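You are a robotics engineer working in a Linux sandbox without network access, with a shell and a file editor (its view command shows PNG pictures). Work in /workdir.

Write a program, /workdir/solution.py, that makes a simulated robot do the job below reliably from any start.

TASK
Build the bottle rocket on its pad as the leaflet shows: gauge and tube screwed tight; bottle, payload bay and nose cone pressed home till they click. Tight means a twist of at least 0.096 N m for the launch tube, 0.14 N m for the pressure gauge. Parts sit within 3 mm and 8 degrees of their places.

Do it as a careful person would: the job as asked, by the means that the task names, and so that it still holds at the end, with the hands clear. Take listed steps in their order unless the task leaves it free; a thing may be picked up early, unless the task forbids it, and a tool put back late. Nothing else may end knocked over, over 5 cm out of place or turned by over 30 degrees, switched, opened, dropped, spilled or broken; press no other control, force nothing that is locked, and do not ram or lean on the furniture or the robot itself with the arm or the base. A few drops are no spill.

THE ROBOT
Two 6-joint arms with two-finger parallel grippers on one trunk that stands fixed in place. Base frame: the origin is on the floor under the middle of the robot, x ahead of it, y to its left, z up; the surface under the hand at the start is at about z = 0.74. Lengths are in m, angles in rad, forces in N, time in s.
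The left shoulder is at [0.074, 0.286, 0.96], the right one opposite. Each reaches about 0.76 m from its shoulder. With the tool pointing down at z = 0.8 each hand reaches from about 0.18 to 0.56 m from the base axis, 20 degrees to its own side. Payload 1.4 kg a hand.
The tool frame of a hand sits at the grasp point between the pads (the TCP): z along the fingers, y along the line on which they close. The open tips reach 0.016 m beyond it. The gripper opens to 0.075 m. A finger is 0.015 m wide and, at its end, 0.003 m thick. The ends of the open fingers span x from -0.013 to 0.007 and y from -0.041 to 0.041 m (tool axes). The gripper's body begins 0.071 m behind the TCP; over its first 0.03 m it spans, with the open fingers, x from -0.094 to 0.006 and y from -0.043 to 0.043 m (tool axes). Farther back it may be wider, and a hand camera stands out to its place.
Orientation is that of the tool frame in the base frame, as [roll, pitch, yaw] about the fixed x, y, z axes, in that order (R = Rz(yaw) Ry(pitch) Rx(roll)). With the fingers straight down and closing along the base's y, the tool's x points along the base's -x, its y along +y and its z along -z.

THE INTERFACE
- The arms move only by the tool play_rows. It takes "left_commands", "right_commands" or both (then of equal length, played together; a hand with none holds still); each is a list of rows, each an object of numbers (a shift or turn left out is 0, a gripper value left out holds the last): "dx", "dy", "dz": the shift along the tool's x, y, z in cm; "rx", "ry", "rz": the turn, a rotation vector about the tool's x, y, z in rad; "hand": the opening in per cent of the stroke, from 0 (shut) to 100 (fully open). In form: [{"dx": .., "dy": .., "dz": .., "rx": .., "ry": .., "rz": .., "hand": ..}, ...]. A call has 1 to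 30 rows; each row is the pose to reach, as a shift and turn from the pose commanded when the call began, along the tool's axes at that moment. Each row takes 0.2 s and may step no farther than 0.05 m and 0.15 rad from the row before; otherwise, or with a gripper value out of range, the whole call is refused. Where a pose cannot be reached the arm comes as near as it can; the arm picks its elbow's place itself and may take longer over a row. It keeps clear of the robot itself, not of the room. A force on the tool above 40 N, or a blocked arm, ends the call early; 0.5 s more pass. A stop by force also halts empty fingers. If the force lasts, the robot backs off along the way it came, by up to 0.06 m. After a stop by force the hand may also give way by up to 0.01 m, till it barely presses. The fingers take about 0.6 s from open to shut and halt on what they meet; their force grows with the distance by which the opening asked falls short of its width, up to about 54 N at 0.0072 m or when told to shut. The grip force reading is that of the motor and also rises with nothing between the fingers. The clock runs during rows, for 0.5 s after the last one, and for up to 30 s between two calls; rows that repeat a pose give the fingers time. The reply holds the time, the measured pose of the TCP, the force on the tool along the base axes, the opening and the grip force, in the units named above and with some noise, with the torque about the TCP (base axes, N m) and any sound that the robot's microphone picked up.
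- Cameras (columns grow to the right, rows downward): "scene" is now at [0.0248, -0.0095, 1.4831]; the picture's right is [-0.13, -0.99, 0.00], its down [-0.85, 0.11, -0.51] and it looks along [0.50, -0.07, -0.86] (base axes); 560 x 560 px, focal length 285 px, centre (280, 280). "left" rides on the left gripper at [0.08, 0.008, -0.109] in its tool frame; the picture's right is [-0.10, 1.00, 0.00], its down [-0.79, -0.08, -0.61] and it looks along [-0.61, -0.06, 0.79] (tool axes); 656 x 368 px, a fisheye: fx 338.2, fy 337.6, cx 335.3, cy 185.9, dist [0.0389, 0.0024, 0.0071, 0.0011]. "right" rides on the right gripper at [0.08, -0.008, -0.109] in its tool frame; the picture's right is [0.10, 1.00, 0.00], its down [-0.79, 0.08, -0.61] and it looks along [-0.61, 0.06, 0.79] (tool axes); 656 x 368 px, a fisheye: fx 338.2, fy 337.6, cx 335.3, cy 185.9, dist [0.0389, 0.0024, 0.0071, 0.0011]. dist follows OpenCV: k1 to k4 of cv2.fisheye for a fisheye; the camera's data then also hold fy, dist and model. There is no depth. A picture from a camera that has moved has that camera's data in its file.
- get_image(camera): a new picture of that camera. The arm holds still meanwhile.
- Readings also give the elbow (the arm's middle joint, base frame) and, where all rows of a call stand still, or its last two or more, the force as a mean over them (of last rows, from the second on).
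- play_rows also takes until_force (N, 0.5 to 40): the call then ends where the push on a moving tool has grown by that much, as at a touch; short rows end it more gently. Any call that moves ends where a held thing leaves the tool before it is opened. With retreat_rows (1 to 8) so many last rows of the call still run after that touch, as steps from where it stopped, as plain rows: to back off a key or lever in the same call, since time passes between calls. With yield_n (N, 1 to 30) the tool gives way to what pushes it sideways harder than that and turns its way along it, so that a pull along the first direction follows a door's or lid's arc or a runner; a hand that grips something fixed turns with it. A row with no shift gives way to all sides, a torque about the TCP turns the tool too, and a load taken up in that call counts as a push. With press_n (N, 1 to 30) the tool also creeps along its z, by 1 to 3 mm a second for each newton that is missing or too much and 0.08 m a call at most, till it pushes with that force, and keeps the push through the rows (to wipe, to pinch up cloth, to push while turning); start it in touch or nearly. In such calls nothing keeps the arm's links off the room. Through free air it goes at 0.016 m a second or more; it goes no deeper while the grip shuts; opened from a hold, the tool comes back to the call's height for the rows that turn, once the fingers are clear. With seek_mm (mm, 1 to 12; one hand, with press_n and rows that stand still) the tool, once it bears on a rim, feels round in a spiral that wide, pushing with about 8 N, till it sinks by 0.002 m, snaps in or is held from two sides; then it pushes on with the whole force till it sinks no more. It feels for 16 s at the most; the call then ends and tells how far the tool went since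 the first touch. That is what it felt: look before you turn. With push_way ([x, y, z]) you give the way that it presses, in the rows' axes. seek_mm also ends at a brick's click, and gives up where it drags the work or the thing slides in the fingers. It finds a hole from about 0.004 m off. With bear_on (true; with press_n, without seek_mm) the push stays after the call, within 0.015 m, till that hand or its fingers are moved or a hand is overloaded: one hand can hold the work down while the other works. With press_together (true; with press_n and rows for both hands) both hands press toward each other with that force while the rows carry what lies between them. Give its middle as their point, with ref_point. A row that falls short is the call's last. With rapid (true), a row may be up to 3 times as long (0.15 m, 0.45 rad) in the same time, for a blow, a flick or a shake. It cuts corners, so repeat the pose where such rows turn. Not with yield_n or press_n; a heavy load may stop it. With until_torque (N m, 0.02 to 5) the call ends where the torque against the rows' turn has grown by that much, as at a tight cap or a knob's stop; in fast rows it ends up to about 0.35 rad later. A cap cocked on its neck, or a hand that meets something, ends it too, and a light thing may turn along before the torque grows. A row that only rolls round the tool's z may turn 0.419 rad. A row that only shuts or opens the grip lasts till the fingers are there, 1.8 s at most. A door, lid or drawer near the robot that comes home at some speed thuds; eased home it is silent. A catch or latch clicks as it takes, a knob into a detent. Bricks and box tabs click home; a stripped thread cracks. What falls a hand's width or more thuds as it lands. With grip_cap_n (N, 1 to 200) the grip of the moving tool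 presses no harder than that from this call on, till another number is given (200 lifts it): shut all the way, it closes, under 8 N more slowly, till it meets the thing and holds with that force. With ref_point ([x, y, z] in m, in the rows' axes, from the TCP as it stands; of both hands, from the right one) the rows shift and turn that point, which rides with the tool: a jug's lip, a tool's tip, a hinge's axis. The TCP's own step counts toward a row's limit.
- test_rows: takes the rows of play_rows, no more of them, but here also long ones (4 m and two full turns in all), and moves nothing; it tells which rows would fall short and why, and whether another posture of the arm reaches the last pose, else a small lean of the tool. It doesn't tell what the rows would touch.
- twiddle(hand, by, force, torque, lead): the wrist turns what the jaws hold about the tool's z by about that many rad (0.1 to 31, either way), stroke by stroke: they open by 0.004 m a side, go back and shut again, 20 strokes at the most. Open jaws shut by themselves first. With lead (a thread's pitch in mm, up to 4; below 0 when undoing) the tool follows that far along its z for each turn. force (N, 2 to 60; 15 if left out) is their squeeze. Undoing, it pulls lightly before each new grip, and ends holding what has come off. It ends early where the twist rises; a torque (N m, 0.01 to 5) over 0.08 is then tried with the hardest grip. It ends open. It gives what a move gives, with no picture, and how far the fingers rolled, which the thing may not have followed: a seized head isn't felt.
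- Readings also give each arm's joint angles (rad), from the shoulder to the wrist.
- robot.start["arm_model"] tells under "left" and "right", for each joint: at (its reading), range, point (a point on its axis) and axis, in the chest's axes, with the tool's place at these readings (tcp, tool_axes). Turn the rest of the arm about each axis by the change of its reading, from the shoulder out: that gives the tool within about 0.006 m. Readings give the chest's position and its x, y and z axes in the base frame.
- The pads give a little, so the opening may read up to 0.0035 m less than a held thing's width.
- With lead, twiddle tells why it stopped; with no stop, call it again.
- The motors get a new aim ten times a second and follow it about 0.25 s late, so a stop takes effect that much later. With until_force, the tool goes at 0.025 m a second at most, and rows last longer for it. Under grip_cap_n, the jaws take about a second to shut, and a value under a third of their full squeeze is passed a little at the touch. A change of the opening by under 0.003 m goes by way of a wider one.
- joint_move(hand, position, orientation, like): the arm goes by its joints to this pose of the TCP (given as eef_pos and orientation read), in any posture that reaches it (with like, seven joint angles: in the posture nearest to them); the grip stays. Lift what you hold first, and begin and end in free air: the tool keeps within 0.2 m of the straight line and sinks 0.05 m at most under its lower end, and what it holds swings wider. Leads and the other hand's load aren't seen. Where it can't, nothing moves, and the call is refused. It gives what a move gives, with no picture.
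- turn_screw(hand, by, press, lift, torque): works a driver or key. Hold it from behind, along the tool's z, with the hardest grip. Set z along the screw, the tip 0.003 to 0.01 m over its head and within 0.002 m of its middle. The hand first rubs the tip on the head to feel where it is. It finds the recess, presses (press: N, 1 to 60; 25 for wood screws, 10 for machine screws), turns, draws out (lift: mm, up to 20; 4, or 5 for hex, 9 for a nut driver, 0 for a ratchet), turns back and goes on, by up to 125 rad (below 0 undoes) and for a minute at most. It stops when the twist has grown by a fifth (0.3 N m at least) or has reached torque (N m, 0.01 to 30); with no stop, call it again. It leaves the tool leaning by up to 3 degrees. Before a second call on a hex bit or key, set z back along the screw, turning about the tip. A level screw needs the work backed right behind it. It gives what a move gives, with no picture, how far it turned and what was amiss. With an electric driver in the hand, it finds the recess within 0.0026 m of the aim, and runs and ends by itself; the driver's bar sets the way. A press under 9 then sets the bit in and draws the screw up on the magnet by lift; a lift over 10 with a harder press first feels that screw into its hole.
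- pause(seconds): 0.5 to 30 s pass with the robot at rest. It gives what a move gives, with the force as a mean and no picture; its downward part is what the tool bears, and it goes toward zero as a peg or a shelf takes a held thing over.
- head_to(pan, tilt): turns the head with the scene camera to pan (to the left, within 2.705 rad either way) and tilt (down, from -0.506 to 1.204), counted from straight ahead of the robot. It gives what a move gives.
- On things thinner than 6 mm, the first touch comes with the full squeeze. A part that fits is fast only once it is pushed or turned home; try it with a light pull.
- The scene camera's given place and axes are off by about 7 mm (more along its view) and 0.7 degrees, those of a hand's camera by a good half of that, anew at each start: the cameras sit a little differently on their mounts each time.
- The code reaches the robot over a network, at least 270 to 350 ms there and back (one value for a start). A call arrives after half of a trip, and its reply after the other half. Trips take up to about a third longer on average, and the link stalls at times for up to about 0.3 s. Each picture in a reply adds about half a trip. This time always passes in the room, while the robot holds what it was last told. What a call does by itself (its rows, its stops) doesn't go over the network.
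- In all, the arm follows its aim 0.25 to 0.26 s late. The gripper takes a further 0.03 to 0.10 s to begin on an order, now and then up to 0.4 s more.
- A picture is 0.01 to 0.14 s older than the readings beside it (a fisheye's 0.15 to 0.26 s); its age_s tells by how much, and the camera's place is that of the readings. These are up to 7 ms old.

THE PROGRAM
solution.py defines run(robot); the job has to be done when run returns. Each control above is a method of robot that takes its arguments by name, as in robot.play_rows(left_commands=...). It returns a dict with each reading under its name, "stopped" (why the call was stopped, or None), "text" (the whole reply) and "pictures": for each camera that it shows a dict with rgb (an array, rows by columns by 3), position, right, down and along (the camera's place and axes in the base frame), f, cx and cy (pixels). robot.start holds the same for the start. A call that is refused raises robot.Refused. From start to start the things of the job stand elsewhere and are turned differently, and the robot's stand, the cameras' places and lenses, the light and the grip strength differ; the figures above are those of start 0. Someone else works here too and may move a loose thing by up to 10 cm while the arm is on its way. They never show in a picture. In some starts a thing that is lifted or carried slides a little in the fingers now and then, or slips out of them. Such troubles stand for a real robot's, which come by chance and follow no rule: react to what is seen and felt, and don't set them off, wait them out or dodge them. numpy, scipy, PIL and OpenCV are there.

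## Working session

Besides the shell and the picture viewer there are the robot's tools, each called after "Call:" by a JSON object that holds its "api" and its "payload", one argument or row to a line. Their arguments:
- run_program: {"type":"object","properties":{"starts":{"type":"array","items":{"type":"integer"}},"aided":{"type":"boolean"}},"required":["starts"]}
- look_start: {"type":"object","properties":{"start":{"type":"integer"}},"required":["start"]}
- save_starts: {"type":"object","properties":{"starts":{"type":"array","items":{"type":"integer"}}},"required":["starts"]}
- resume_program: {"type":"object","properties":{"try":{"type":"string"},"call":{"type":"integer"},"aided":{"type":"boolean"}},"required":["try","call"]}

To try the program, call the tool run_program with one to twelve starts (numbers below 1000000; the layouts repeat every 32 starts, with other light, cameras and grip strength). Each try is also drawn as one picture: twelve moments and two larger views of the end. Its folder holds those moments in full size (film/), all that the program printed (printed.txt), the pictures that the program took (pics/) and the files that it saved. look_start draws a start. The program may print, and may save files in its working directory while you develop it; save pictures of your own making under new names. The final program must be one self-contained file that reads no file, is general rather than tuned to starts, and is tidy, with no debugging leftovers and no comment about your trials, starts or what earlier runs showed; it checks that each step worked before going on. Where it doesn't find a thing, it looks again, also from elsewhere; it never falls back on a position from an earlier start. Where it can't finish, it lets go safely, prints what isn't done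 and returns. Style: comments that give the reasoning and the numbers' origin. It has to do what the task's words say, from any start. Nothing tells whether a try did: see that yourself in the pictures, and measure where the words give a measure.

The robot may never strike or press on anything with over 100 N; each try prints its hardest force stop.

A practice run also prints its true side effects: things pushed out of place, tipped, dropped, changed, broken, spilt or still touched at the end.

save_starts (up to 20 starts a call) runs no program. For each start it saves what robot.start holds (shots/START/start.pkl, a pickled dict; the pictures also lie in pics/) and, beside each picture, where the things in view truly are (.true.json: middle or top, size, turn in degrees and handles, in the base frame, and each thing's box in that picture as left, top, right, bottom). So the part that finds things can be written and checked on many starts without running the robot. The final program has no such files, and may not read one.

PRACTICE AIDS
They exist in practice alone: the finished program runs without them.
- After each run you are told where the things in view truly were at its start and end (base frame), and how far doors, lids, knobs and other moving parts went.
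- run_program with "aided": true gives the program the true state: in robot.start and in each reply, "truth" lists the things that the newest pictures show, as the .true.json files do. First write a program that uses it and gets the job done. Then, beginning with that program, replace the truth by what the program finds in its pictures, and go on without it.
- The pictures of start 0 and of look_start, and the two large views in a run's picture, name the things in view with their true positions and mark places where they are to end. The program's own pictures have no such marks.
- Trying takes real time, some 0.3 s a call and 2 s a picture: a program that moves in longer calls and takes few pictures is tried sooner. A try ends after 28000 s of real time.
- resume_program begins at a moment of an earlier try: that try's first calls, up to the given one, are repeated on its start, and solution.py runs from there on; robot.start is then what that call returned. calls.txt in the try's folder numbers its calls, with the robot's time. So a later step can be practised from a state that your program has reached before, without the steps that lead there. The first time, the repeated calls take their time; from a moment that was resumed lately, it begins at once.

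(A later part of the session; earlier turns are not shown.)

```bash
cd /workdir && sed -n '/=== fin/,$p' runs/034_start43/log.txt | grep -v " to " | head -60 | cut -c1-200; echo; sed -n '/=== fin/,$p' runs/034_start71/log.txt | head -70 | cut -c1-200
```

```text
[512] === fin
[512] leg 2.7 right tilt 30 goal
[515] look r | fin 0.95 e[ 1.9 -2.9  0.3] t0/0
[523] look r | fin 0.87 e[ 1.9 -2.9  0.3] t0/0
[526] gap 3.5
[528] look r | fin 0.93 e[ 1.9 -3.7  0.8] t0/0
[528] leg 2.6 right tilt 29 goal
[530] look r | can 0.91 e[ 2.2 -1.8  0.9] t0/0 | fin 0.77 e[ 2.6 -2.2  0.6] t1/1
[532] helper worth 2.7 far 0.25
[533] aligned fin aside [0. 0. 0.]
[534] look r | can 0.93 e[ 2.2 -1.9  0.9] t0/0 | fin 0.80 e[ 1.5 -2.2  0.6] t0/1
[535] look l | can 0.93 e[ 2.3 -1.8  0.9] t0/0 | fin 0.97 e[ 1.7 -2.2  0.7] t0/1
[538] look r | can 0.95 e[ 2.4 -1.9  0.9] t0/0 | fin 0.81 e[ 1.7 -1.7  1.1] t0/0
[539] look l | can 0.93 e[ 2.4 -1.8  0.9] t0/0 | fin 0.98 e[ 1.7 -1.7  1.2] t1/0
[553] aligned fin aside [-0.3  0.3  0. ]
[554] look r | can 0.93 e[ 1.4 -1.8  0.9] t0/0 | fin 0.82 e[ 1.6 -2.4  0.8] t1/0
[555]   reconsider fin 143 42 [59. 58. 58.]
[555] look l | can 0.91 e[ 1.9 -1.7  0.8] t0/0 | fin 0.87 e[ 2.3 -2.4  1.7] t0/0
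[558] look r | can 0.94 e[ 1.9 -1.8  0.8] t0/0 | fin 0.80 e[ 2.1 -2.4  1.7] t0/0
[559] look l | can 0.92 e[ 1.9 -1.7  0.8] t0/0 | fin 0.97 e[ 2.  -2.4  1.8] t0/0
[572] aligned fin aside [ 0.1 -0.6  0. ]
[573] look r | can 0.91 e[ 1.9 -1.9  0.8] t0/0 | fin 0.78 e[ 3.2 -2.3  0.5] t1/0
[574] look l | can 0.92 e[ 2.2 -1.9  0.8] t0/0 | fin 0.95 e[ 2.9 -2.5  1.1] t0/0
[577] look r | can 0.94 e[ 2.2 -1.9  0.8] t0/0 | fin 0.80 e[ 1.9 -2.4  1.5] t0/0
[578] look l | can 0.93 e[ 2.2 -1.9  0.8] t0/0 | fin 0.97 e[ 2.  -2.4  1.7] t0/0
[592] aligned fin aside [0.5 0.6 0. ]
[593] look r | can 0.94 e[ 1.9 -2.7  0.8] t0/0 | fin 0.78 e[ 2.4 -2.   1.2] t0/0
[594]   reconsider fin 156 42 [74. 72. 73.]
[594] look l | can 0.91 e[ 2.3 -2.7  0.8] t0/0 | fin 0.87 e[ 3.  -2.   2.4] t0/0
[597] look r | can 0.93 e[ 2.2 -2.7  0.8] t0/0 | fin 0.78 e[ 2.  -2.5  1.6] t0/0
[598]   reconsider fin 187 63 [80. 77. 81.]
[598] look l | can 0.92 e[ 2.3 -2.7  0.8] t0/0 | fin 0.87 e[ 2.4 -2.4  2.4] t0/0
[613] aligned fin aside [-0.9 -0.2  0. ]
[614] look r | can 0.89 e[ 2.2 -2.7  0.8] t0/0 | fin 0.83 e[ 3.3 -2.2  0.2] t1/0
[615] look l | can 0.92 e[ 2.5 -2.7  0.8] t0/0 | fin 0.98 e[ 2.7 -2.3  1.1] t0/0
[618] look r | can 0.93 e[ 2.4 -2.7  0.8] t0/0 | fin 0.86 e[ 2.4 -2.7  1.7] t1/1
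[619] look l | can 0.93 e[ 2.5 -2.7  0.8] t0/0 | fin 0.97 e[ 2.5 -1.7  1.9] t1/1
[632] aligned fin aside [ 0.8 -0.5  0. ]
[633] look r | can 0.92 e[ 2.2 -2.6  0.8] t0/0 | fin 0.79 e[ 2.9 -2.4  0.9] t0/0
[634]   reconsider fin 189 49 [74. 77. 73.]
[634] look l | can 0.92 e[ 2.5 -2.6  0.8] t0/0 | fin 0.88 e[ 3.3 -2.4  2.2] t0/0
[637] look r | can 0.94 e[ 2.5 -2.6  0.8] t0/0 | fin 0.80 e[ 3.1 -1.9  1.3] t1/1
[638] look l | can 0.93 e[ 2.6 -2.6  0.8] t0/0 | fin 0.97 e[ 3.  -1.9  1.5] t1/1
[647] aligned fin aside [-0.3  1.1  0. ]
[648] look r | can 0.95 e[ 2.3 -2.6  0.8] t0/0 | fin 0.77 e[ 2.6 -1.8  0.5] t0/0
[649]   reconsider fin 189 56 [84. 85. 83.]
[649] look l | can 0.92 e[ 2.6 -2.6  0.8] t0/0 | fin 0.88 e[ 2.9 -2.   1.7] t0/0
[652] look r | can 0.90 e[ 2.6 -2.7  0.8] t0/0 | fin 0.80 e[ 2.2 -2.1  1.3] t0/1
[653]   reconsider fin 185 46 [85. 84. 83.]
[653] look l | can 0.94 e[ 2.6 -2.7  0.9] t0/0 | fin 0.87 e[ 3.4 -2.1  1.8] t1/1
[666] aligned fin aside [-0.5 -1.1  0. ]
[667] look r | can 0.93 e[ 2.2 -2.6  0.8] t0/0 | fin 0.77 e[ 3.1 -2.1  1.2] t1/0
[668]   reconsider fin 158 41 [58. 57. 72.]
[668] look l | can 0.92 e[ 2.5 -2.6  0.8] t0/0 | fin 0.86 e[ 2.7 -2.1  2.9] t0/0
[671] look r | can 0.90 e[ 2.5 -2.6  0.8] t0/0 | fin 0.77 e[ 2.8 -2.3  1.8] t0/0
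[672] look l | can 0.93 e[ 2.6 -2.6  0.8] t0/0 | fin 0.99 e[ 2.6 -2.4  2.1] t0/0
[686] aligned fin aside [1.2 0.4 0. ]
[687] look r | can 0.91 e[ 2.3 -2.5  0.8] t0/0 | fin 0.77 e[ 2.5 -2.6  1.1] t0/0
[688]   reconsider fin 156 43 [74. 75. 70.]
[688] look l | can 0.92 e[ 2.6 -2.6  0.8] t0/0 | fin 0.88 e[ 2.6 -1.7  2.3] t0/0

[702] === fin
[702] leg 3.0 right tilt 30 goal
[705] look r | fin 0.90 e[ 7.7 -0.5  0.3] t0/0
[715] look r | fin 0.83 e[ 7.7 -0.5  0.3] t0/0
[721] gap 3.5
[723] look r | fin 0.83 e[ 8.9 -0.6  1.2] t1/1
[723] leg 2.7 right tilt 29 goal
[725] look r | can 0.94 e[9.8 1.1 0.8] t0/0 | fin 0.88 e[10.3  1.   1. ] t2/2
[727] helper worth 2.6 far 0.25
[728] aligned fin aside [0. 0. 0.]
[729] look r | can 0.96 e[9.8 1.  0.8] t0/0 | fin 0.85 e[10.5  0.8  0.6] t1/2
[730] look l | can 0.92 e[9.8 1.  0.9] t0/0 | fin 0.66 e[10.3  0.8  0.8] t1/2
[731]   to 61.7 h 60.0 off [-4.8  1.2] [-0.2  0.1  0.1] F [2.3 2.8 1.1] 
[732]   to 59.9 h 59.3 off [-5.  2.] [-0.1  0.1  0.2] F [-0.5  1.2 -0.3] 
[733] look r | can 0.93 e[9.8 1.  0.9] t0/0 | fin 0.84 e[10.   0.6  0.9] t0/1
[734] look l | can 0.93 e[9.8 1.  0.9] t0/0 | fin 0.67 e[10.   0.6  1. ] t1/1
[735]   to 58.1 h 56.8 off [-4.3  1. ] [-0.1  0.1  0.1] F [0.9 2.4 0.8] 
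[736]   to 56.3 h 55.1 off [-5.1  1.9] [ 0.1 -0.   0.2] F [1.1 0.2 0.4] 
[737]   to 54.5 h 53.4 off [-4.8  1.2] [-0.1 -0.1 -0. ] F [-0.9 -1.8 -1.6] 
[739] aligned fin aside [-0.3  0.3  0. ]
[740] look r | can 0.97 e[9.8 0.9 0.9] t0/0 | fin 0.83 e[10.5  0.4  1.1] t1/0
[741] look l | can 0.94 e[9.9 0.9 0.9] t0/0 | fin 0.73 e[10.4  0.4  1.4] t0/0
[742]   to 61.7 h 64.0 off [-3.1  1.5] [ 0.1 -0.4  0. ] F [-0.4  0.7 -0.5] 
[743]   to 59.9 h 63.0 off [-3.2  1.4] [ 0.1 -0.4  0. ] F [-0.1  1.1  0.1] 
[744] look r | can 0.95 e[9.9 0.9 0.9] t0/0 | fin 0.84 e[10.   0.9  0.7] t0/0
[745] look l | can 0.93 e[9.9 0.9 0.9] t0/0 | fin 0.74 e[10.   0.9  0.8] t0/0
[746]   to 58.1 h 60.6 off [-2.9  1.3] [ 0.1 -0.4  0. ] F [0.4 0.5 0.9] 
[747]   to 56.3 h 59.4 off [-4.   1.2] [ 0.1 -0.1  0. ] F [-3.1 -2.9 -1.8] 
[748]   to 54.5 h 59.8 off [-3.6  1.9] [ 0.2 -0.2  0. ] F [-0.5  0.6 -0.2] 
[749]   to 52.7 h 56.9 off [-3.8  1.2] [ 0.1 -0.2 -0.1] F [-1.3 -1.8  0.2] 
[750]   to 50.9 h 56.5 off [-3.5  1.1] [ 0.1 -0.2 -0.1] F [0.3 0.4 1. ] 
[751]   to 49.1 h 54.8 off [-3.2  1.4] [ 0.2 -0.2 -0. ] F [0.2 0.1 0.1] 
[752]   to 47.3 h 53.5 off [-3.1  1.6] [ 0.3 -0.3 -0. ] F [-0.4  0.   1.5] 
[753]   to 45.5 h 51.7 off [-3.   1.7] [ 0.2 -0.2 -0. ] F [-0.1 -0.3  0.3] 
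[754]   to 43.7 h 48.7 off [-3.1  1.7] [ 0.2 -0.2 -0. ] F [3.5 3.8 0.3] 
[755]   to 41.9 h 47.0 off [-4.4  2.4] [ 0.2 -0.2  0.1] F [3.3 4.3 1.2] 
[757] aligned fin aside [ 0.1 -0.6  0. ]
[758] look r | can 0.92 e[9.9 0.8 0.9] t0/0 | fin 0.84 e[10.5  0.3  0.9] t0/1
[759] look l | can 0.93 e[10.1  0.8  0.9] t0/0 | fin 0.72 e[10.3  0.2  1.3] t0/1
[760]   to 61.7 h 61.3 off [-4.1  1.4] [-0.3  0.2 -0.1] F [1.7 2.  0.1] 
[761]   to 59.9 h 57.9 off [-5.1  0.9] [-0.2  0.1  0. ] F [2.6 3.1 0.1] 
[762] look r | can 0.93 e[10.   0.8  0.9] t0/0 | fin 0.82 e[9.7 0.6 1.4] t0/1
[763] look l | can 0.92 e[10.   0.8  0.9] t0/0 | fin 0.70 e[9.8 0.6 1.5] t0/1
[764]   to 58.1 h 55.8 off [-4.6  0.5] [-0.2  0.2 -0.1] F [1.9 3.6 1.3] 
[765]   to 56.3 h 53.8 off [-5.2  0.4] [-0.2  0.2  0. ] F [1.1 2.9 0.1] 
[767] aligned fin aside [0.5 0.6 0. ]
[768] look r | can 0.95 e[9.9 0.8 0.9] t0/0 | fin 0.82 e[10.3  0.4  1. ] t0/0
[769] look l | can 0.94 e[10.1  0.8  0.9] t0/0 | fin 0.73 e[10.2  0.4  1.4] t0/0
[770]   to 61.7 h 62.2 off [-4.  -0.7] [ 0.   0.1 -0.1] F [-3.6 -4.8 -1.6] 
[771]   to 59.9 h 62.5 off [-4.5  0.6] [ 0.  0. -0.] F [0.6 0.5 1. ] 
[772] look r | can 0.94 e[10.   0.8  0.9] t0/0 | fin 0.85 e[10.9  0.4  0.5] t0/0
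[773] look l | can 0.94 e[10.1  0.8  0.9] t0/0 | fin 0.73 e[10.7  0.4  0.7] t0/0
[774]   to 58.1 h 58.1 off [-4.9  0.8] [ 0.2 -0.   0.1] F [ 1.1  1.3 -0.2] 
[775]   to 56.3 h 57.2 off [-4.6  1.9] [ 0.3 -0.1  0. ] F [3.1 3.8 2.4] 
[776]   to 54.5 h 55.3 off [-4.6  0.9] [ 0.3 -0.1  0. ] F [1.2 2.4 0.3] 
[777]   to 52.7 h 54.7 off [-4.5  0.7] [ 0.3 -0.   0. ] F [-4.  -5.2 -1.2] 
[778]   to 50.9 h 53.8 off [-4.6  0.3] [ 0.1 -0.1 -0. ] F [-3.  -4.2 -1. ] 
[780] aligned fin aside [-0.9 -0.2  0. ]
[781] look r | can 0.92 e[10.   0.7  0.9] t0/0 | fin 0.83 e[10.   0.7  1.1] t1/0
[782] look l | can 0.93 e[10.1  0.7  0.9] t0/0 | fin 0.74 e[9.9 0.7 1.4] t0/0
[783]   to 61.7 h 61.8 off [-4.3  0.5] [-0.3 -0.  -0.1] F [-0.2  1.4  0.8] 
[784]   to 59.9 h 60.3 off [-3.9 -0.3] [-0.2  0.2 -0.2] F [2.3 2.2 0.2] 
[785] look r | can 0.91 e[10.1  0.8  0.9] t0/0 | fin 0.84 e[10.3  0.4  1.4] t1/0
[786] look l | can 0.94 e[10.1  0.8  1. ] t0/0 | fin 0.70 e[10.2  0.4  1.6] t1/0
[787]   to 58.1 h 56.8 off [-4.2  0.6] [0.  0.3 0. ] F [3.3 5.  1.3] 
[788]   to 56.3 h 56.1 off [-5.   2.4] [0.1 0.2 0.3] F [2.5 1.9 0.6] 
[789]   to 54.5 h 54.8 off [-4.4  1.4] [0.  0.2 0.1] F [0.2 0.8 0.3] 
[790]   to 52.7 h 53.0 off [-4.5  1.8] [0.1 0.1 0.1] F [ 0.1 -0.7  0.8] 
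[792] aligned fin aside [ 0.8 -0.5  0. ]
[793] look r | can 0.95 e[9.9 0.8 0.9] t0/0 | fin 0.83 e[10.6  0.3  0.6] t1/0
```

```bash
cd /workdir && export OMP_NUM_THREADS=1 OPENBLAS_NUM_THREADS=1 && cat mv.py && python3 mv.py 034_start71 716 760 r | cut -c1-230; cat src/d_arm_model.py
```

```text
import sys,pickle,numpy as np
np.set_printoptions(precision=1,suppress=True,linewidth=200)
f=open(f'runs/{sys.argv[1]}/moves.pkl','rb'); lo,hi=map(int,sys.argv[2:4]); o=None
while True:
    try: m=pickle.load(f)
    except EOFError: break
    if lo<=m['n']<=hi and (len(sys.argv)<5 or m['arm'][0]==sys.argv[4]):
        if o is None: o=m['read'][:3,3]
        print(m['n'],m['arm'][0],m['rows'],'cmd',(m['cmd'][:3,3]-o)*1e3,'read',(m['read'][:3,3]-o)*1e3,'lag',(m['read'][:3,3]-m['cmd'][:3,3])*1e3,'lead',m['lead'][:3]*1e3,'F',m['force'],'gap %.1f'%(m['gap']*1e3))
716 r 1 cmd [ 10.8 -10.3  -2.7] read [0. 0. 0.] lag [-10.8  10.3   2.7] lead [ 10.  -10.   -5.1] F [ 0.8 -1.   0.3] gap 20.3
717 r 1 cmd [ 10.8 -10.3  -0.6] read [-0.5  0.4  0.4] lag [-11.3  10.7   1. ] lead [ 10. -10.  -3.] F [-0.4  0.  -1.5] gap 20.3
718 r 1 cmd [ 10.8 -10.3  -0.6] read [-0.1  0.4  1.6] lag [-10.9  10.7   2.2] lead [ 10. -10.  -3.] F [-0.7  0.  -0.6] gap 20.3
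719 r 1 cmd [ 10.8 -10.3  -0.6] read [0.1 1.  1.5] lag [-10.7  11.3   2.1] lead [ 10. -10.  -3.] F [ 0.1 -0.1 -0.2] gap 20.3
720 r 1 cmd [ 10.8 -10.3  -0.6] read [0.  1.  1.5] lag [-10.8  11.3   2.1] lead [ 10. -10.  -3.] F [ 0.9 -0.8 -0.2] gap 20.3
721 r 6 cmd [ 10.8 -10.3  -0.6] read [-0.2  0.9  2. ] lag [-11.   11.2   2.6] lead [ 10. -10.  -3.] F [ 0.6 -1.  -0.9] gap 3.5
722 r 4 cmd [ 9.8 -9.4 35. ] read [-1.   1.1 35.5] lag [-10.8  10.5   0.5] lead [ 10. -10.  -3.] F [ 3.   1.6 -1.5] gap 3.5
724 r 17 cmd [ 45.9 243.7 140.7] read [ 33.3 253.6 147.7] lag [-12.6   9.9   7. ] lead [0. 0. 3.] F [-3.9 -5.1 -1.7] gap 3.5
726 r 1 cmd [ 45.9 243.6 137.1] read [ 33.9 254.3 142.6] lag [-12.   10.7   5.5] lead [0. 0. 3.] F [0.6 1.9 0.2] gap 3.5
727 r 1 cmd [ 54.5 235.8 128.9] read [ 40.4 247.6 133.8] lag [-14.1  11.8   4.9] lead [ 8.6 -7.8 -2.7] F [0.1 1.7 0.6] gap 3.5
731 r 1 cmd [ 57.3 232.4 127.2] read [ 42.6 243.7 129.7] lag [-14.7  11.3   2.5] lead [ 10.  -10.   -4.2] F [2.3 2.8 1.1] gap 3.5
732 r 1 cmd [ 57.2 232.5 125.2] read [ 42.4 244.4 128.9] lag [-14.8  11.9   3.7] lead [ 10.  -10.   -4.2] F [-0.5  1.2 -0.3] gap 3.5
735 r 1 cmd [ 56.8 232.2 122.5] read [ 42.7 243.3 125.6] lag [-14.1  11.1   3.1] lead [ 10.  -10.   -4.2] F [0.9 2.4 0.8] gap 3.5
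736 r 1 cmd [ 56.8 232.4 120.7] read [ 41.8 244.1 123.7] lag [-15.   11.7   3. ] lead [ 10.  -10.   -4.2] F [1.1 0.2 0.4] gap 3.5
737 r 1 cmd [ 56.7 232.5 118.8] read [ 41.9 243.7 122. ] lag [-14.8  11.2   3.2] lead [ 10.  -10.   -4.2] F [-0.9 -1.8 -1.6] gap 3.5
738 r 3 cmd [ 57.  232.1 142.8] read [ 43.4 242.9 143.7] lag [-13.6  10.8   0.9] lead [ 10.  -10.   -4.2] F [ 0.1 -1.4 -1.9] gap 3.5
739 r 2 cmd [ 56.8 232.6 127.7] read [ 43.  244.7 133.8] lag [-13.8  12.1   6.1] lead [ 10.  -10.   -4.2] F [0.  0.8 0.4] gap 3.5
742 r 1 cmd [ 55.9 233.  125.9] read [ 42.6 244.3 132.2] lag [-13.3  11.3   6.3] lead [ 10.  -10.   -4.2] F [-0.4  0.7 -0.5] gap 3.5
743 r 1 cmd [ 55.9 233.  124.1] read [ 42.5 244.2 131.2] lag [-13.4  11.2   7.1] lead [ 10.  -10.   -4.1] F [-0.1  1.1  0.1] gap 3.5
746 r 1 cmd [ 55.8 233.  122.4] read [ 42.7 244.1 128.8] lag [-13.1  11.1   6.4] lead [ 10.  -10.   -4.1] F [0.4 0.5 0.9] gap 3.5
747 r 1 cmd [ 55.8 233.  120.7] read [ 41.8 244.  127.8] lag [-14.   11.    7.1] lead [ 10. -10.  -4.] F [-3.1 -2.9 -1.8] gap 3.5
748 r 1 cmd [ 55.8 233.  118.9] read [ 42.2 244.6 128.1] lag [-13.6  11.6   9.2] lead [ 10. -10.  -4.] F [-0.5  0.6 -0.2] gap 3.5
749 r 1 cmd [ 55.8 233.1 117.1] read [ 41.9 244.1 125.2] lag [-13.9  11.    8.1] lead [ 10. -10.  -4.] F [-1.3 -1.8  0.2] gap 3.5
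750 r 1 cmd [ 55.8 233.1 115.3] read [ 42.2 244.  124.8] lag [-13.6  10.9   9.5] lead [ 10. -10.  -4.] F [0.3 0.4 1. ] gap 3.5
751 r 1 cmd [ 55.7 233.2 113.5] read [ 42.5 244.3 123. ] lag [-13.2  11.1   9.5] lead [ 10. -10.  -4.] F [0.2 0.1 0.1] gap 3.5
752 r 1 cmd [ 55.7 233.2 111.7] read [ 42.5 244.5 121.7] lag [-13.2  11.3  10. ] lead [ 10. -10.  -4.] F [-0.4  0.   1.5] gap 3.5
753 r 1 cmd [ 55.7 233.3 109.9] read [ 42.7 244.6 119.9] lag [-13.   11.3  10. ] lead [ 10. -10.  -4.] F [-0.1 -0.3  0.3] gap 3.5
754 r 1 cmd [ 55.7 233.3 108.1] read [ 42.6 244.7 116.9] lag [-13.1  11.4   8.8] lead [ 10. -10.  -4.] F [3.5 3.8 0.3] gap 3.5
755 r 1 cmd [ 55.7 233.4 106.3] read [ 41.3 245.4 115.3] lag [-14.4  12.    9. ] lead [ 10. -10.  -4.] F [3.3 4.3 1.2] gap 3.5
756 r 4 cmd [ 56.1 232.7 142.9] read [ 42.3 242.4 141.6] lag [-13.8   9.7  -1.3] lead [ 10. -10.  -4.] F [-2.3 -1.3 -0.9] gap 3.5
757 r 2 cmd [ 56.  233.2 127.8] read [ 42.2 243.5 130.7] lag [-13.8  10.3   2.9] lead [ 10. -10.  -4.] F [-1.4 -2.9 -1.5] gap 3.5
760 r 1 cmd [ 56.7 231.8 125.9] read [ 42.8 243.3 129.8] lag [-13.9  11.5   3.9] lead [ 10. -10.  -4.] F [1.7 2.  0.1] gap 3.5


# ---------------------------------------------------------------------------
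# The arms' kinematics
# ---------------------------------------------------------------------------

# Link lengths and joint ranges are those of robot.start["arm_model"]. The angles here are the
# right arm's six moving joints; the left arm is the same arm on the other side.
DOWN = np.diag([-1.0, 1.0, -1.0])
UPPER_ARM, FOREARM, WRIST_LINK = 0.264, np.array([0.245, 0, 0.06]), 0.074
WRIST = np.array([-0.044, 0, -0.1663])      # where the last two axes meet, in the tool's frame
# The elbow is kept from straightening fully, and from folding the hand into the upper arm.
JOINT_LOW = np.array([-1.9, -1.51, 0.36, -1.51, 0.35, -2.03])
JOINT_HIGH = np.array([1.9, 2.03, 2.66, 1.51, 2.79, 2.03])


def shoulder(side):
    return np.array([0.06, 0.3 * side, 0.96])


def pointing(yaw, tilt):
    """The tool's axes with the fingers leaning from straight down by tilt, toward yaw."""
    return rot_z(yaw) @ rot_y(-tilt) @ DOWN


def forward(side, q):
    """A point on each joint's axis, these axes, and the tool's pose."""
    q = np.moveaxis(q, -1, 0)
    R0 = rot_z(q[0])
    R1, R2 = R0 @ rot_y(q[1]), R0 @ rot_y(q[1] + q[2] - TURN / 4)
    R3 = R0 @ rot_y(q[1] + q[2] + q[3] - TURN / 2)
    R4 = R3 @ rot_x(TURN / 4 - q[4])
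    R5 = R4 @ rot_z(-q[5]) @ DOWN
    links = [shoulder(side) + 0 * R0[..., 0], 0.02 * R0[..., 0], UPPER_ARM * R1[..., 2],
             R2 @ FOREARM, -WRIST_LINK * R3[..., 2], 0 * R0[..., 0]]
    points = np.cumsum(np.stack(links, -2), -2)
    axes = np.stack([R0[..., 2], R0[..., 1], R0[..., 1], R0[..., 1], -R3[..., 0], R5[..., 2]], -2)
    return points, axes, frame(points[..., 5, :] - R5 @ WRIST, R5)


def inverse(side, T):
    """The joint angles for a pose of the tool; out of reach, the elbow comes out straight."""
    wrist = carry(T, WRIST) - shoulder(side)
    q0 = heading(wrist)
    M = rot_z(-q0) @ T[..., :3, :3] @ DOWN
    pitch = np.arctan2(M[..., 0, 2], M[..., 2, 2])
    aside = -np.arcsin(np.clip(M[..., 1, 2], -1, 1))
    N = rot_x(-aside) @ rot_y(-pitch) @ M
    out = norm(wrist[..., :2]) - 0.02 + WRIST_LINK * np.sin(pitch)
    high = wrist[..., 2] + WRIST_LINK * np.cos(pitch)
    a, b = UPPER_ARM, norm(FOREARM)
    bend = np.arccos(np.clip((out ** 2 + high ** 2 - a * a - b * b) / (2 * a * b), -1, 1))
    q1 = np.arctan2(out, high) - np.arctan2(b * np.sin(bend), a + b * np.cos(bend))
    q2 = bend + math.atan2(FOREARM[2], FOREARM[0])
    return np.stack([q0, q1, q2, pitch - q1 - q2 + TURN / 2, TURN / 4 - aside,
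                     -heading(N[..., 0])], -1)


def slack(q):
    """How far the nearest joint is from the end of its range."""
    return np.minimum(q - JOINT_LOW, JOINT_HIGH - q).min(-1)


def weight_torques(q):
    """Roughly the torques, in N m, that the arm's own weight puts on joints 1 to 4."""
    _, q1, q2, q3, q4, _ = np.moveaxis(q, -1, 0)
    pitch = q1 + q2 + q3 - TURN / 2
    third = -np.sin(pitch) * (0.8 + 0.53 * np.sin(q4))
    second = third + 17.6 * (FOREARM[0] * np.sin(q1 + q2) - FOREARM[2] * np.cos(q1 + q2))
    return np.stack([second + 7.5 * np.sin(q1), second, third,
                     0.53 * np.cos(pitch) * np.cos(q4)], -1)
```

```bash
cd /workdir && export OMP_NUM_THREADS=1 OPENBLAS_NUM_THREADS=1 && python3 mv.py 034_start71 0 716 r | awk '{print}' | sed 's/cmd.*lag/lag/' | cut -c1-130 | awk 'NR<=40 || NR%6==0'; grep -a ">>" runs/034_start71/log.txt | cut -c1-250 | head -30
```

```text
3 r 11 lag [ 0.3 -1.2 -3.3] lead [0. 0. 3.] F [ 0.8  0.3 -0.5] gap 75.1
18 r 7 lag [ 1.1 -2.2  0.4] lead [0. 0. 3.] F [ 2.6 -3.2  1.6] gap 75.1
20 r 12 lag [-1.1 -1.4  1.8] lead [0. 0. 3.] F [ 0.7 -0.8  0.1] gap 75.1
22 r 7 lag [-0.3 -0.4  0.6] lead [0. 0. 3.] F [-7.3 -3.5 -2.8] gap 75.1
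24 r 8 lag [-1.1  0.5  1. ] lead [0. 0. 3.] F [4.9 0.9 2.7] gap 75.1
26 r 5 lag [-0.  -1.9  0.7] lead [0. 0. 3.] F [-4.1 -1.1 -2.2] gap 75.1
28 r 5 lag [1.5 1.1 0.6] lead [0. 0. 3.] F [ 1.8  0.1 -0.2] gap 75.1
30 r 10 lag [ 0.4  1.4 -2.3] lead [0. 0. 3.] F [ 0.1  3.3 -2.8] gap 75.1
46 r 19 lag [-2.2 -2.7  0. ] lead [0. 0. 3.] F [-3.6  0.3  0.7] gap 75.1
58 r 19 lag [ 1.8 -1.  -1.7] lead [0. 0. 3.] F [ 0.3  0.6 -0.3] gap 75.1
65 r 25 lag [-0.5 -0.6  2.4] lead [0. 0. 3.] F [1.5 0.6 0.9] gap 56.0
67 r 1 lag [ 0.6 -0.   1.7] lead [0. 0. 3.] F [-5.  -3.1 -0.6] gap 56.0
68 r 1 lag [1.2 1.4 3.9] lead [-0.5 -0.  -1.2] F [0.4 1.3 0.3] gap 56.0
69 r 2 lag [1.5 0.1 2.6] lead [-0.5 -0.  -1.2] F [0.4 0.6 0.3] gap 56.0
70 r 4 lag [ 2.3 -0.7  2.5] lead [-1.5 -0.1 -2.7] F [0.1 0.2 1.2] gap 56.0
71 r 1 lag [ 1.6 -1.9  1. ] lead [-2.3  0.7 -2.7] F [-6.6 -4.5  0.8] gap 56.0
72 r 1 lag [ 0.8 -1.2  1.7] lead [-1.8  1.6 -2.7] F [-2.9 -2.2  0.1] gap 56.0
73 r 1 lag [ 1.1 -0.8  1.1] lead [-1.1  1.3 -2.7] F [-0.7 -0.4  0.1] gap 56.0
75 r 26 lag [ 2.3 -1.5 -0.3] lead [0. 0. 3.] F [ 3.2 -3.1  2.5] gap 56.0
80 r 17 lag [ 0.8 -0.4  2.1] lead [0. 0. 3.] F [2.2 2.  1.6] gap 56.0
82 r 9 lag [2.  0.2 3. ] lead [0. 0. 3.] F [-1.4 -1.4  0.8] gap 56.0
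84 r 1 lag [-1.   0.9  0.5] lead [0. 0. 3.] F [ 0.5 -0.3  0.3] gap 56.0
85 r 2 lag [0.9 0.3 2.3] lead [0. 0. 3.] F [-1.7 -1.5  2.1] gap 56.0
86 r 5 lag [ 1.9 -0.4  3.2] lead [-0.7 -0.4 -1.9] F [-0.4  0.7  0.9] gap 56.0
87 r 1 lag [ 1.8 -0.2  2.1] lead [-1.8  0.2 -3.2] F [-0.2  0.1  0.1] gap 56.0
89 r 26 lag [ 1.5 -0.9  0.3] lead [0. 0. 3.] F [ 1.8 -1.2  2. ] gap 56.0
94 r 17 lag [1.5 0.3 1.9] lead [0. 0. 3.] F [-7.3 -3.  -4.5] gap 56.0
96 r 9 lag [1.6 1.8 1.4] lead [0. 0. 3.] F [2.5 0.4 3.1] gap 56.0
98 r 5 lag [-1.9  0.9  2.8] lead [0. 0. 3.] F [-6.  -1.1 -2.7] gap 56.0
100 r 17 lag [ 0.6 -2.7  1.2] lead [0. 0. 3.] F [-0.2 -0.2  0.8] gap 56.0
102 r 1 lag [ 0.6 -2.3  0.6] lead [0. 0. 3.] F [-6.6 -5.7 -0.2] gap 56.0
103 r 1 lag [ 2.2 -0.8  3.3] lead [-0.5  2.  -0.2] F [0.3 0.7 1. ] gap 56.0
104 r 2 lag [ 2.2 -0.4  2.4] lead [-0.5  2.  -0.2] F [-0.2  0.2  0.2] gap 56.0
105 r 4 lag [ 2.1 -0.1  2.1] lead [-2.   0.5 -2.3] F [1.3 0.8 0.6] gap 56.0
107 r 1 lag [ 2.  -1.4  0.8] lead [-2.   0.5 -2.3] F [-6.2 -3.2  0.4] gap 56.0
108 r 6 lag [ 1.9 -0.5  0.1] lead [-2.   0.5 -2.3] F [-5.  -3.6  1.7] gap 38.6
110 r 33 lag [ 2.9 -0.3  5.5] lead [-2.   0.5 -2.3] F [5.7 3.2 1.5] gap 38.6
111 r 2 lag [ 1.8 -1.6  2.5] lead [-2.   0.5 -2.3] F [-1.2 -1.2  0.1] gap 55.7
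112 r 25 lag [ 0.3 -2.3 -1.9] lead [-2.   0.5 -2.3] F [-5.5 -3.2 -0.3] gap 55.7
114 r 1 lag [ 0.  -1.6 -1.1] lead [-2.   0.5 -2.3] F [ 2.   1.8 -0.4] gap 55.7
116 r 1 lag [-1.7 -1.3 -3.4] lead [1.1 1.7 0.9] F [-0.1  0.4 -0.3] gap 55.7
124 r 1 lag [ 1.1 -0.6 -3.2] lead [-0.8  1.9  2.1] F [2.4 1.3 0.3] gap 55.7
131 r 2 lag [ 0.7 -2.1  0.8] lead [0.9 1.7 2.1] F [-0.2  1.4  0.2] gap 55.7
139 r 2 lag [1.8 0.2 0.9] lead [-1.1  0.4  1.4] F [-0.4  0.6  0.5] gap 55.7
147 r 2 lag [ 1.  -1.5  0.4] lead [-0.5  2.1  2.5] F [-1.1 -1.6  0.2] gap 55.7
154 r 1 lag [ 0.4 -1.1  2. ] lead [0.5 0.5 1.7] F [2.3 2.  0.3] gap 38.6
160 r 1 lag [-1.2  0.5  1.8] lead [0.5 0.5 1.7] F [3.2 0.5 0.8] gap 38.6
167 r 1 lag [-1.5 -1.8 -3.2] lead [0.4 1.  1.4] F [-0.7 -1.  -0.5] gap 55.7
173 r 1 lag [-0.3 -2.5  2.1] lead [1.1 1.5 1.4] F [2.5 2.8 0.4] gap 38.6
180 r 24 lag [ 7.4 -2.6  1.6] lead [0. 0. 3.] F [ 1.2 -1.3  1.3] gap 55.7
323 r 17 lag [-1.5  1.4  3.4] lead [0. 0. 3.] F [-2.  -1.1 -0.3] gap 55.7
345 r 17 lag [ 7.8 -2.   1.6] lead [0. 0. 3.] F [ 2.2 -1.4  1.3] gap 55.7
377 r 5 lag [-2.9  5.8  1.2] lead [0. 0. 3.] F [-5.8 -0.4 -3.1] gap 55.7
399 r 17 lag [-6.5  8.3  0.7] lead [0. 0. 3.] F [-6.6 -4.8 -4.1] gap 55.7
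421 r 17 lag [7.3 3.3 2.7] lead [0. 0. 3.] F [ 0.8 -2.7  2. ] gap 55.7
432 r 1 lag [-12.1  10.4   3.3] lead [ 10.  -10.   -4.1] F [-0.9 -1.1 -0.6] gap 25.2
439 r 17 lag [ 0.4 -2.7 -0.4] lead [0. 0. 3.] F [-7.3 -4.  -4.7] gap 49.3
461 r 17 lag [ 2.6 -1.8 -0.3] lead [0. 0. 3.] F [ 3. -4.  2.] gap 49.3
495 r 5 lag [-5.3  1.8  4.1] lead [0. 0. 3.] F [-5.  -0.2 -2.8] gap 49.3
519 r 17 lag [-7.2  3.4  5.3] lead [0. 0. 3.] F [-0.5 -0.4  0.3] gap 49.3
541 r 17 lag [1.4 3.1 1.2] lead [0. 0. 3.] F [-0.9  3.9 -3. ] gap 49.3
575 r 5 lag [-11.    9.5   3. ] lead [0. 0. 3.] F [-5.7 -1.  -2.9] gap 49.3
597 r 17 lag [-10.    8.5   6.2] lead [0. 0. 3.] F [4.2 2.  1.3] gap 49.3
619 r 17 lag [1.7 4.4 2.7] lead [0. 0. 3.] F [ 2.9 -4.3  2.6] gap 49.3
707 r 1 lag [-10.7  13.1   3.9] lead [ 8.5 -9.9 -4.2] F [ 4.2 -0.1 -0.6] gap 22.0
713 r 1 lag [-10.9  10.8   3.8] lead [  9.8 -10.   -5.1] F [-0.9 -0.3  0.7] gap 20.3
[153]   >> stopped in row 5 (right hand): the torque grew by the amount asked; the commanded pose is now the measured one
[170]   >> stopped in row 3 (right hand): the torque grew by the amount asked; the commanded pose is now the measured one
[246]   >> stopped in row 20 (left hand): the torque grew by the amount asked; the commanded pose is now the measured one
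[262]   >> stopped in row 2 (left hand): the torque grew by the amount asked; the commanded pose is now the measured one
[356]   >> stopped in row 8 (left hand): the force on the tool changed by as much as was asked; the commanded pose now lies on the row's line, as far along as the tool got
[394]   >> stopped in row 6 (left hand): the force on the tool changed by as much as was asked; the commanded pose now lies on the row's line, as far along as the tool got
[434]   >> stopped in row 11 (right hand): the force on the tool changed by as much as was asked; the commanded pose now lies on the row's line, as far along as the tool got
[474]   >> stopped in row 8 (left hand): the force on the tool changed by as much as was asked; the commanded pose now lies on the row's line, as far along as the tool got
[514]   >> stopped in row 8 (left hand): the force on the tool changed by as much as was asked; the commanded pose now lies on the row's line, as far along as the tool got
[554]   >> stopped in row 7 (left hand): the force on the tool changed by as much as was asked; the commanded pose now lies on the row's line, as far along as the tool got
```

```bash
cd /workdir && export OMP_NUM_THREADS=1 OPENBLAS_NUM_THREADS=1 && cat off.py | head -90; cat src/a_base.py | sed -n 1,141p
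```

```text
# offline helpers: exec'd on top of the program's source
import sys,pickle,json,time,os,glob
sys.path.insert(0,'/workdir')
import build as _b
open('/tmp/sol.py','w').write(_b.source(upto=os.environ.get('UPTO','z')))
exec(compile(open('/tmp/sol.py').read(),'/tmp/sol.py','exec'))
from mont import mont
np.set_printoptions(precision=2,suppress=True,linewidth=200)
NAMES={'launch pad':'pad','neck seal':'seal','release collar':'collar','fin can':'can','rocket fin':'fin','ballast weight':'ballast','rolled parachute':'chute','launch tube':'tube','rocket bottle':'bottle','payload bay':'bay','nose cone':'nose','pressure gauge':'gauge','fin holder':'rack','bottle holder':'stand'}
def truepose(t):
    n=NAMES[t['name']]; R=rot_z(t['yaw']*DEG); p=np.array([*t['centre'][:2],t['foot_top_z'][0]])
    if n=='pad': p=p-R@[0.010,0,0]
    if n=='fin': p=p-R@[0.0275,0,0]
    return n,frame(p,R)
def layout(i):
    import tab; T=tab.things(i%32); out={}
    for k,t in T.items():
        if k!='fins': n,P=truepose(t); out[n]=P
    if 'rack' not in out:
        P=[truepose(t)[1] for t in T['fins']]
        out['rack']=frame([*(np.mean([p[:3,3] for p in P],0)+P[0][:3,0]*.0255)[:2],TABLE],P[0][:3,:3])
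    P=out['tube']; out['stand']=frame([*(P[:3,3]-P[:3,0]*.05)[:2],TABLE],P[:3,:3]@rot_z(TURN/2))
    return out
def overlay(w,view,zoom=1,crop=None,gamma=.8):
    im=(255*(np.clip(view.rgb[:,:,::-1],0,255)/255.)**gamma).astype(np.uint8)
    o=np.zeros(2)
    if crop: o=np.array(crop[:2]); im=im[crop[1]:crop[3],crop[0]:crop[2]]
    im=cv2.resize(im,None,fx=zoom,fy=zoom,interpolation=cv2.INTER_CUBIC)
    nodes=[t for t in w.things if t.known()]+(view.camera.parent.fingers if view.camera is not w.head_camera else [])
    for n,(e,c,s) in view.outlines(nodes,w.bodies(view.camera)).items():
        for p,cc in zip(view.project(carry(n.pose(),e[:,:3])),c):
            cv2.circle(im,tuple((((p-o+.5)*zoom-.5)*16).astype(int).tolist()),int(6+4*zoom),(255,255,0) if cc[0]!=cc[1] else (255,0,255),-1,cv2.LINE_AA,4)
    return im
_d=open('/workdir/dev.py').read()
exec(_d[_d.index('def snapshot'):_d.index('class Tap')]); exec(_d[_d.index('def loadall'):_d.index('CPU=[0]')])
from PIL import Image
class FakeRobot:
    def __init__(s,i=0): s.start=pickle.load(open(f'/workdir/shots/{i}/start.pkl','rb'))
def rundir(r):
    return glob.glob(f'/workdir/runs/{r}')[0] if '_' in str(r) else sorted(glob.glob(f'/workdir/runs/{int(r):03d}_*'))[0]
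def newworld():
    r=FakeRobot(); return World(r.start,functools.partial(Arm,r))
def picture(d,l,w):
    cam=w.state.members[l['camera']]; name='scene' if cam is w.head_camera else cam.parent.name
    return dict(l['pic'],rgb=np.array(Image.open(picfiles(d).get(l['n'],f"{d}/pics/000_{name}.png")).convert('RGB'))),cam
@functools.lru_cache(None)
def picfiles(d):
    calls=[int(x.split()[0]) for x in open(d+'/calls.txt') if 'get_image' in x]
    fs=sorted((f for f in glob.glob(d+'/pics/*.png') if not os.path.basename(f).startswith('000')),key=lambda f:int(os.path.basename(f).split('_')[0]))
    return dict(zip(calls[::-1],fs[::-1]))
def replay(d,l,w=None):
    """restore the world before a logged look, and redo it"""
    w=w or newworld(); restore(w,l['world']); p,cam=picture(d,l,w); M=w.state.members
    return w,w.study(p,cam,[M[k] for k in l['focus']],l['search'])
def setread(w,l):
    M=w.state.members
    for a in w.arms:
        e=l['world']['members'][M.index(a)]; T=e['reading']
        a.read({f'{a.name}_eef_pos':T[:3,3],f'{a.name}_orientation':Rotation.from_matrix(T[:3,:3]).as_euler('xyz'),f'{a.name}_finger_gap':e['gap'],f'{a.name}_wrist_force':e['force'],f'{a.name}_moment':e['moment']})
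    w.head.local=l['world']['members'][M.index(w.head)]['local']
def note(*a): pass
def rerun(d,each=None):
    """redo the survey of a run with the present code"""
    L=loadall(d+'/looks.pkl'); r=FakeRobot(); r.head_to=lambda **k:None; j=Job(r); w=j.world; M=w.state.members; it=iter(L); j.views=[]
    for a in w.arms: a.camera.local=L[0]['world']['members'][M.index(a.camera)]['local']
    def look(arm=None,*focus,widely=False):
        l=next(it); setread(w,l); p,cam=picture(d,l,w); v=w.study(p,cam,focus,widely); j.views.append(v)
        if each: each(w,v,l)
        return v
    j.look=j.look_from_above=look; j.travel=j.park=lambda *a,**k:None; j.survey()
    return j
def errors(w,i):
    L=layout(i); out={}
    for k,T in L.items():
        t=w.parts[k]
        out[k]=(t.place()-T[:3,3])*1e3 if t.known() else None
    return out
def load(d):
    i=int(d.split('start')[1]); w=newworld(); restore(w,pickle.load(open(f'/workdir/worlds/{i%32}.pkl','rb'))); V=[]
    for l in loadall(d+'/looks.pkl')[:13]:
        setread(w,l); p,cam=picture(d,l,w); v=View(p,cam,w.posture()); v.read_colours(w.bodies(cam),w.table_colours.get(cam)); V.append(v)
    return i,w,V
def atlook(r,n):
    """a Job whose world is as it was just after the look at call n"""
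    d=rundir(r); l=[l for l in loadall(d+'/looks.pkl') if l['n']==n][0]; j=Job(FakeRobot()); w,v=replay(d,l,j.world); j.view=v
    if l.get('grip'): j.grip=Grip(**l['grip'])
    return j
def show(r,ns,out='v/a.png',cols=2,after=True,zoom=1,crop=None):
    d=rundir(r); L=loadall(d+'/looks.pkl'); ims=[]
    for l in L:
import contextlib
import dataclasses
import functools
import itertools
import math
import operator
from dataclasses import dataclass

import cv2
import numpy as np
from scipy.sparse.csgraph import dijkstra
from scipy.spatial import ConvexHull
from scipy.spatial.distance import cdist
from scipy.spatial.transform import Rotation

MM = 1e-3
DEG = math.pi / 180
TURN = 2 * math.pi
TABLE = 0.74
UP = np.array([0.0, 0.0, 1.0])


class Trouble(Exception):
    """A step did not go as planned; it may be tried again."""


# ---------------------------------------------------------------------------
# Rigid motions, as 4 x 4 matrices (most helpers take stacks of them too)
# ---------------------------------------------------------------------------

def frame(p=(0, 0, 0), R=np.eye(3)):
    p = np.asarray(p, float)
    T = np.zeros(np.broadcast_shapes(p.shape[:-1], R.shape[:-2]) + (4, 4))
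    T[..., :3, :3], T[..., :3, 3], T[..., 3, 3] = R, p, 1
    return T


def rot(w):
    """The rotation matrix of a rotation vector."""
    x, y, z = w
    a = math.sqrt(x * x + y * y + z * z) + 1e-12
    K = np.array([[0, -z, y], [z, 0, -x], [-y, x, 0]]) / a
    return np.eye(3) + math.sin(a) * K + (1 - math.cos(a)) * K @ K


def rot_about(k, a):
    i, j = (k + 1) % 3, (k + 2) % 3
    R = np.zeros(np.shape(a) + (3, 3))
    R[..., k, k] = 1
    R[..., i, i] = R[..., j, j] = np.cos(a)
    R[..., j, i] = np.sin(a)
    R[..., i, j] = -R[..., j, i]
    return R


rot_x, rot_y, rot_z = (functools.partial(rot_about, k) for k in range(3))


def rotvec(R):
    return Rotation.from_matrix(R[..., :3, :3]).as_rotvec()


def inv(T):
    R = T[..., :3, :3].swapaxes(-1, -2)
    return frame(-(R @ T[..., :3, 3:])[..., 0], R)


def carry(T, points):
    points = np.asarray(points, float)
    if points.ndim == 1:
        return T[..., :3, :3] @ points + T[..., :3, 3]
    return points @ T[..., :3, :3].swapaxes(-1, -2) + T[..., None, :3, 3]


def nudged(T, d):
    """T shifted by d[:3] and turned about its own origin by d[3:], both in the outer axes."""
    return frame(T[..., :3, 3] + d[:3], rot(d[3:]) @ T[..., :3, :3])


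def offset(A, B):
    """The d for which nudged(A, d) is B."""
    return np.r_[B[:3, 3] - A[:3, 3], rotvec(B[:3, :3] @ A[:3, :3].T)]


def shifted(T, d):
    return frame(T[..., :3, 3] + d, T[..., :3, :3])


def spun(T, angle):
    """T turned about its own z."""
    return T @ frame(R=rot_z(angle))


def swung(T, centre, R):
    """T turned by R about a point."""
    return frame(centre - R @ centre, R) @ T


def norm(v):
    return np.sqrt((np.asarray(v) ** 2).sum(-1))


def unit(v):
    return v / (norm(v)[..., None] + 1e-12)


def wrap(a, period=TURN):
    return (a + period / 2) % period - period / 2


def heading(v):
    return np.arctan2(v[..., 1], v[..., 0])


def level(a):
    return np.stack([np.cos(a), np.sin(a), np.zeros_like(a)], -1)


def lean(T):
    return math.acos(np.clip(T[2, 2], -1, 1))


def onto(a, b):
    """The smallest rotation that takes the direction a to b."""
    axis = np.cross(a, b)
    return rot(unit(axis) * math.atan2(norm(axis), np.dot(a, b)))


def twists(axes, points):
    """Columns (shift of the world's origin, turn) of unit turns about the given lines."""
    return np.hstack([np.cross(points, axes), axes]).T


def pose_twists(origin, axes=np.eye(3)):
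    """The twists of three shifts along, and three turns about, the columns of axes."""
    return np.hstack([np.vstack([axes, np.zeros((3, 3))]), twists(axes.T, origin)])


def six(*values):
    """Three lengths in mm and three angles in degrees, in m and rad."""
    return np.array(values) * np.repeat([MM, DEG], 3)
```

```bash
cd /workdir && sed -n 1,110p src/j_plan.py
```

```text
# ---------------------------------------------------------------------------
# Choosing grips, and routes for a thing that one grip can't take all the way
# ---------------------------------------------------------------------------

@dataclass
class Grip:
    pose: np.ndarray    # the tool in the thing's frame
    point: np.ndarray   # the middle between the pads, in the thing's frame
    width: float        # the opening that is read when the thing is held
    opening: float      # the opening with which the fingers pass over it
    back: float         # how far the tool draws back along its z to be clear of it
    cost: float


# Where each kind is best held, in mm: the point's x and height, the way that the tool leans
# (degrees), how far toward the fingertips the point lies from the TCP, the least height of the tips
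# (they stay over the table and over the rim of what the part sinks into), the part's width there,
# and the lean that suits best.
HOLDS = dict(
    gauge=[(0, 22, 0, 5, 9, 40, 10)],
    tube=[(0, 80, 0, 3, 60, 20, 10)],
    seal=[(0, 4, 0, 12, 0.5, 33, 10)],
    collar=[(0, 40, 0, 3, 20, 48, 15)],
    can=[(0, 52, 45, 4, 30, 61, 20)],
    fin=[(30, 42, 180, 3, 20, 4, 30), (38, 34, 180, 6, 20, 4, -10), (27, 40, 0, 3, 20, 4, -40)],
    bottle=[(0, 115, 0, 3, 80, 52, 30)],
    bay=[(0, 14, 0, 5, 3, 60, 15)],
    ballast=[(0, 13.5, 0, 12.5, 10.3, 43, 10)],
    chute=[(0, 22, 0, 5, 9, 27, 15)],
    nose=[(0, 36, 0, 8, 12, 59, 20)])
# Other places by which a part can be held if it has fallen or is hard to get at: the point's x and
# height, the axes of a tool that would come straight down there, and the width.
ODD_HOLDS = dict(
    gauge=[(0, z, DOWN, width) for z, width in ((17, 40), (25, 40), (6, 23))],
    tube=[(0, z, DOWN, 20) for z in (25, 47, 75)],
    seal=[(0, z, DOWN, 33) for z in (3, 5)],
    collar=[(0, z, DOWN, 48) for z in (12, 26, 41)],
    can=[(0, z, rot_z(45 * DEG) @ DOWN, 61) for z in (9, 31, 55)],
    fin=[(22, 30, DOWN, 4), (42, 18, DOWN, 4), (27.5, 8, rot_z(TURN / 4) @ DOWN, 55),
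         (27.5, 16, rot_z(TURN / 4) @ DOWN, 55), (6, 32, rot_x(TURN / 4), 64)],
    bottle=[(0, z, DOWN, 52) for z in (72, 95, 120)],
    bay=[(0, z, DOWN, width) for z, width in ((6, 60), (19, 60), (29, 52))],
    ballast=[(0, z, DOWN, 43) for z in (4, 9, 14)],
    chute=[(0, z, DOWN, 27) for z in (8, 17, 26)],
    nose=[(0, z, DOWN, 59) for z in (10, 26, 42)])
# Where a fingertip can be put into a part to draw it along: how far on this side of its axis, and how high.
HOLLOWS = dict(seal=(0, 0.005), ballast=(0.003, 0.016), bay=(0.012, 0.029))
# The squeeze in N: gentle for what is hollow or soft, hard for the thin tube that has to be screwed.
SQUEEZE = dict(gauge=20, tube=45, seal=4, collar=10, can=15, fin=20, bottle=12, bay=20, ballast=20,
               chute=10, nose=15)


def tried_grip(kind, pose, point, width, spare, cost):
    """A list with that grip, if the hand then touches the thing with its pads alone."""
    shape = SHAPES[kind]
    balls = placed(pose, hand_balls(min(width + 3, 1.1 * width) * MM))
    back = np.clip(0.028 - carry(inv(pose), shape.corners)[:, 2].min(), 0.04, 0.085)
    # The pads give by about 1 mm, and the bottle a little itself. The seal is squeezed by 1.9 mm:
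    # at 0.44 N a mm that holds it, yet leaves it round enough to pass over the tube.
    read = width - dict(bottle=3, seal=1.9, fin=0.4, tube=2).get(kind, 0.8)
    grip = Grip(pose, point, read * MM, min((width + spare) * MM, STROKE), back, cost)
    return [grip] if (shape.distance(balls[:, :3]) - balls[:, 3]).min() > 0 else []


@functools.cache
def good_grips(kind):
    grips = []
    tips = np.array([(x, 0, FINGER[0, 0]) for x in FINGER[0, 1:3]]) * MM
    for (x, z, facing, depth, lowest, width, best), tilt in itertools.product(HOLDS[kind], range(-40, 71, 10)):
        # A shallow grip is taken nearer to the corner of the tips that hangs lowest.
        within = np.array([4 * math.sin(tilt * DEG) * (depth > 10), 0, depth]) * MM
        point = np.array([x, 0, z]) * MM
        pose = frame(point, pointing(facing * DEG, tilt * DEG)) @ frame(-within)
        pose[2, 3] += max(0, lowest * MM - carry(pose, tips)[:, 2].min())
        grips += tried_grip(kind, pose, point, width, 16, min(0.5 * ((tilt - best) / 40) ** 2, 1.5))
    return grips


@functools.cache
def odd_grips(kind):
    """Grips from all sides, out to the very tips; a round part holds even a little short of its middle."""
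    grips = []
    for (x, z, axes, width), tilt in itertools.product(ODD_HOLDS[kind], range(-175, 181, 5)):
        pads = [(0, 4, 0), (0, 9, 0.3), (0, 12.5, 0.8), (4, 13, 1.2), (-3.5, 13, 1.2)]
        if kind != 'fin' and 30 < tilt < 70:
            pads += [(aside, 15 + 0.08 * width, 3) for aside in (-4, 0)]
        point = np.array([x, 0, z]) * MM
        off_centre = norm(point - SHAPES[kind].centre) / 0.04
        for aside, depth, cost in pads * (tilt % 15 == 0 or 40 < tilt < 60):
            pose = frame(point, axes @ rot_y(tilt * DEG)) @ frame([-aside * MM, 0, -depth * MM])
            grips += tried_grip(kind, pose, point, width, 9, 1.5 + cost + off_centre)
    return grips


def likenesses(kind):
    """The turns about its own axis that make no difference to a thing."""
    return np.arange(0, TURN, dict(fin=TURN, can=TURN / 4).get(kind, SPIN_STEP))


SPIN_STEP = 10 * DEG
LIFT = 0.03         # takes any part out of its holder


@dataclass
class Fit:
    """How a part goes onto its base. Heights are those of its foot over its seat, in m."""
    mouth: float        # where the close fit begins
    clear: float        # where it is above everything
```

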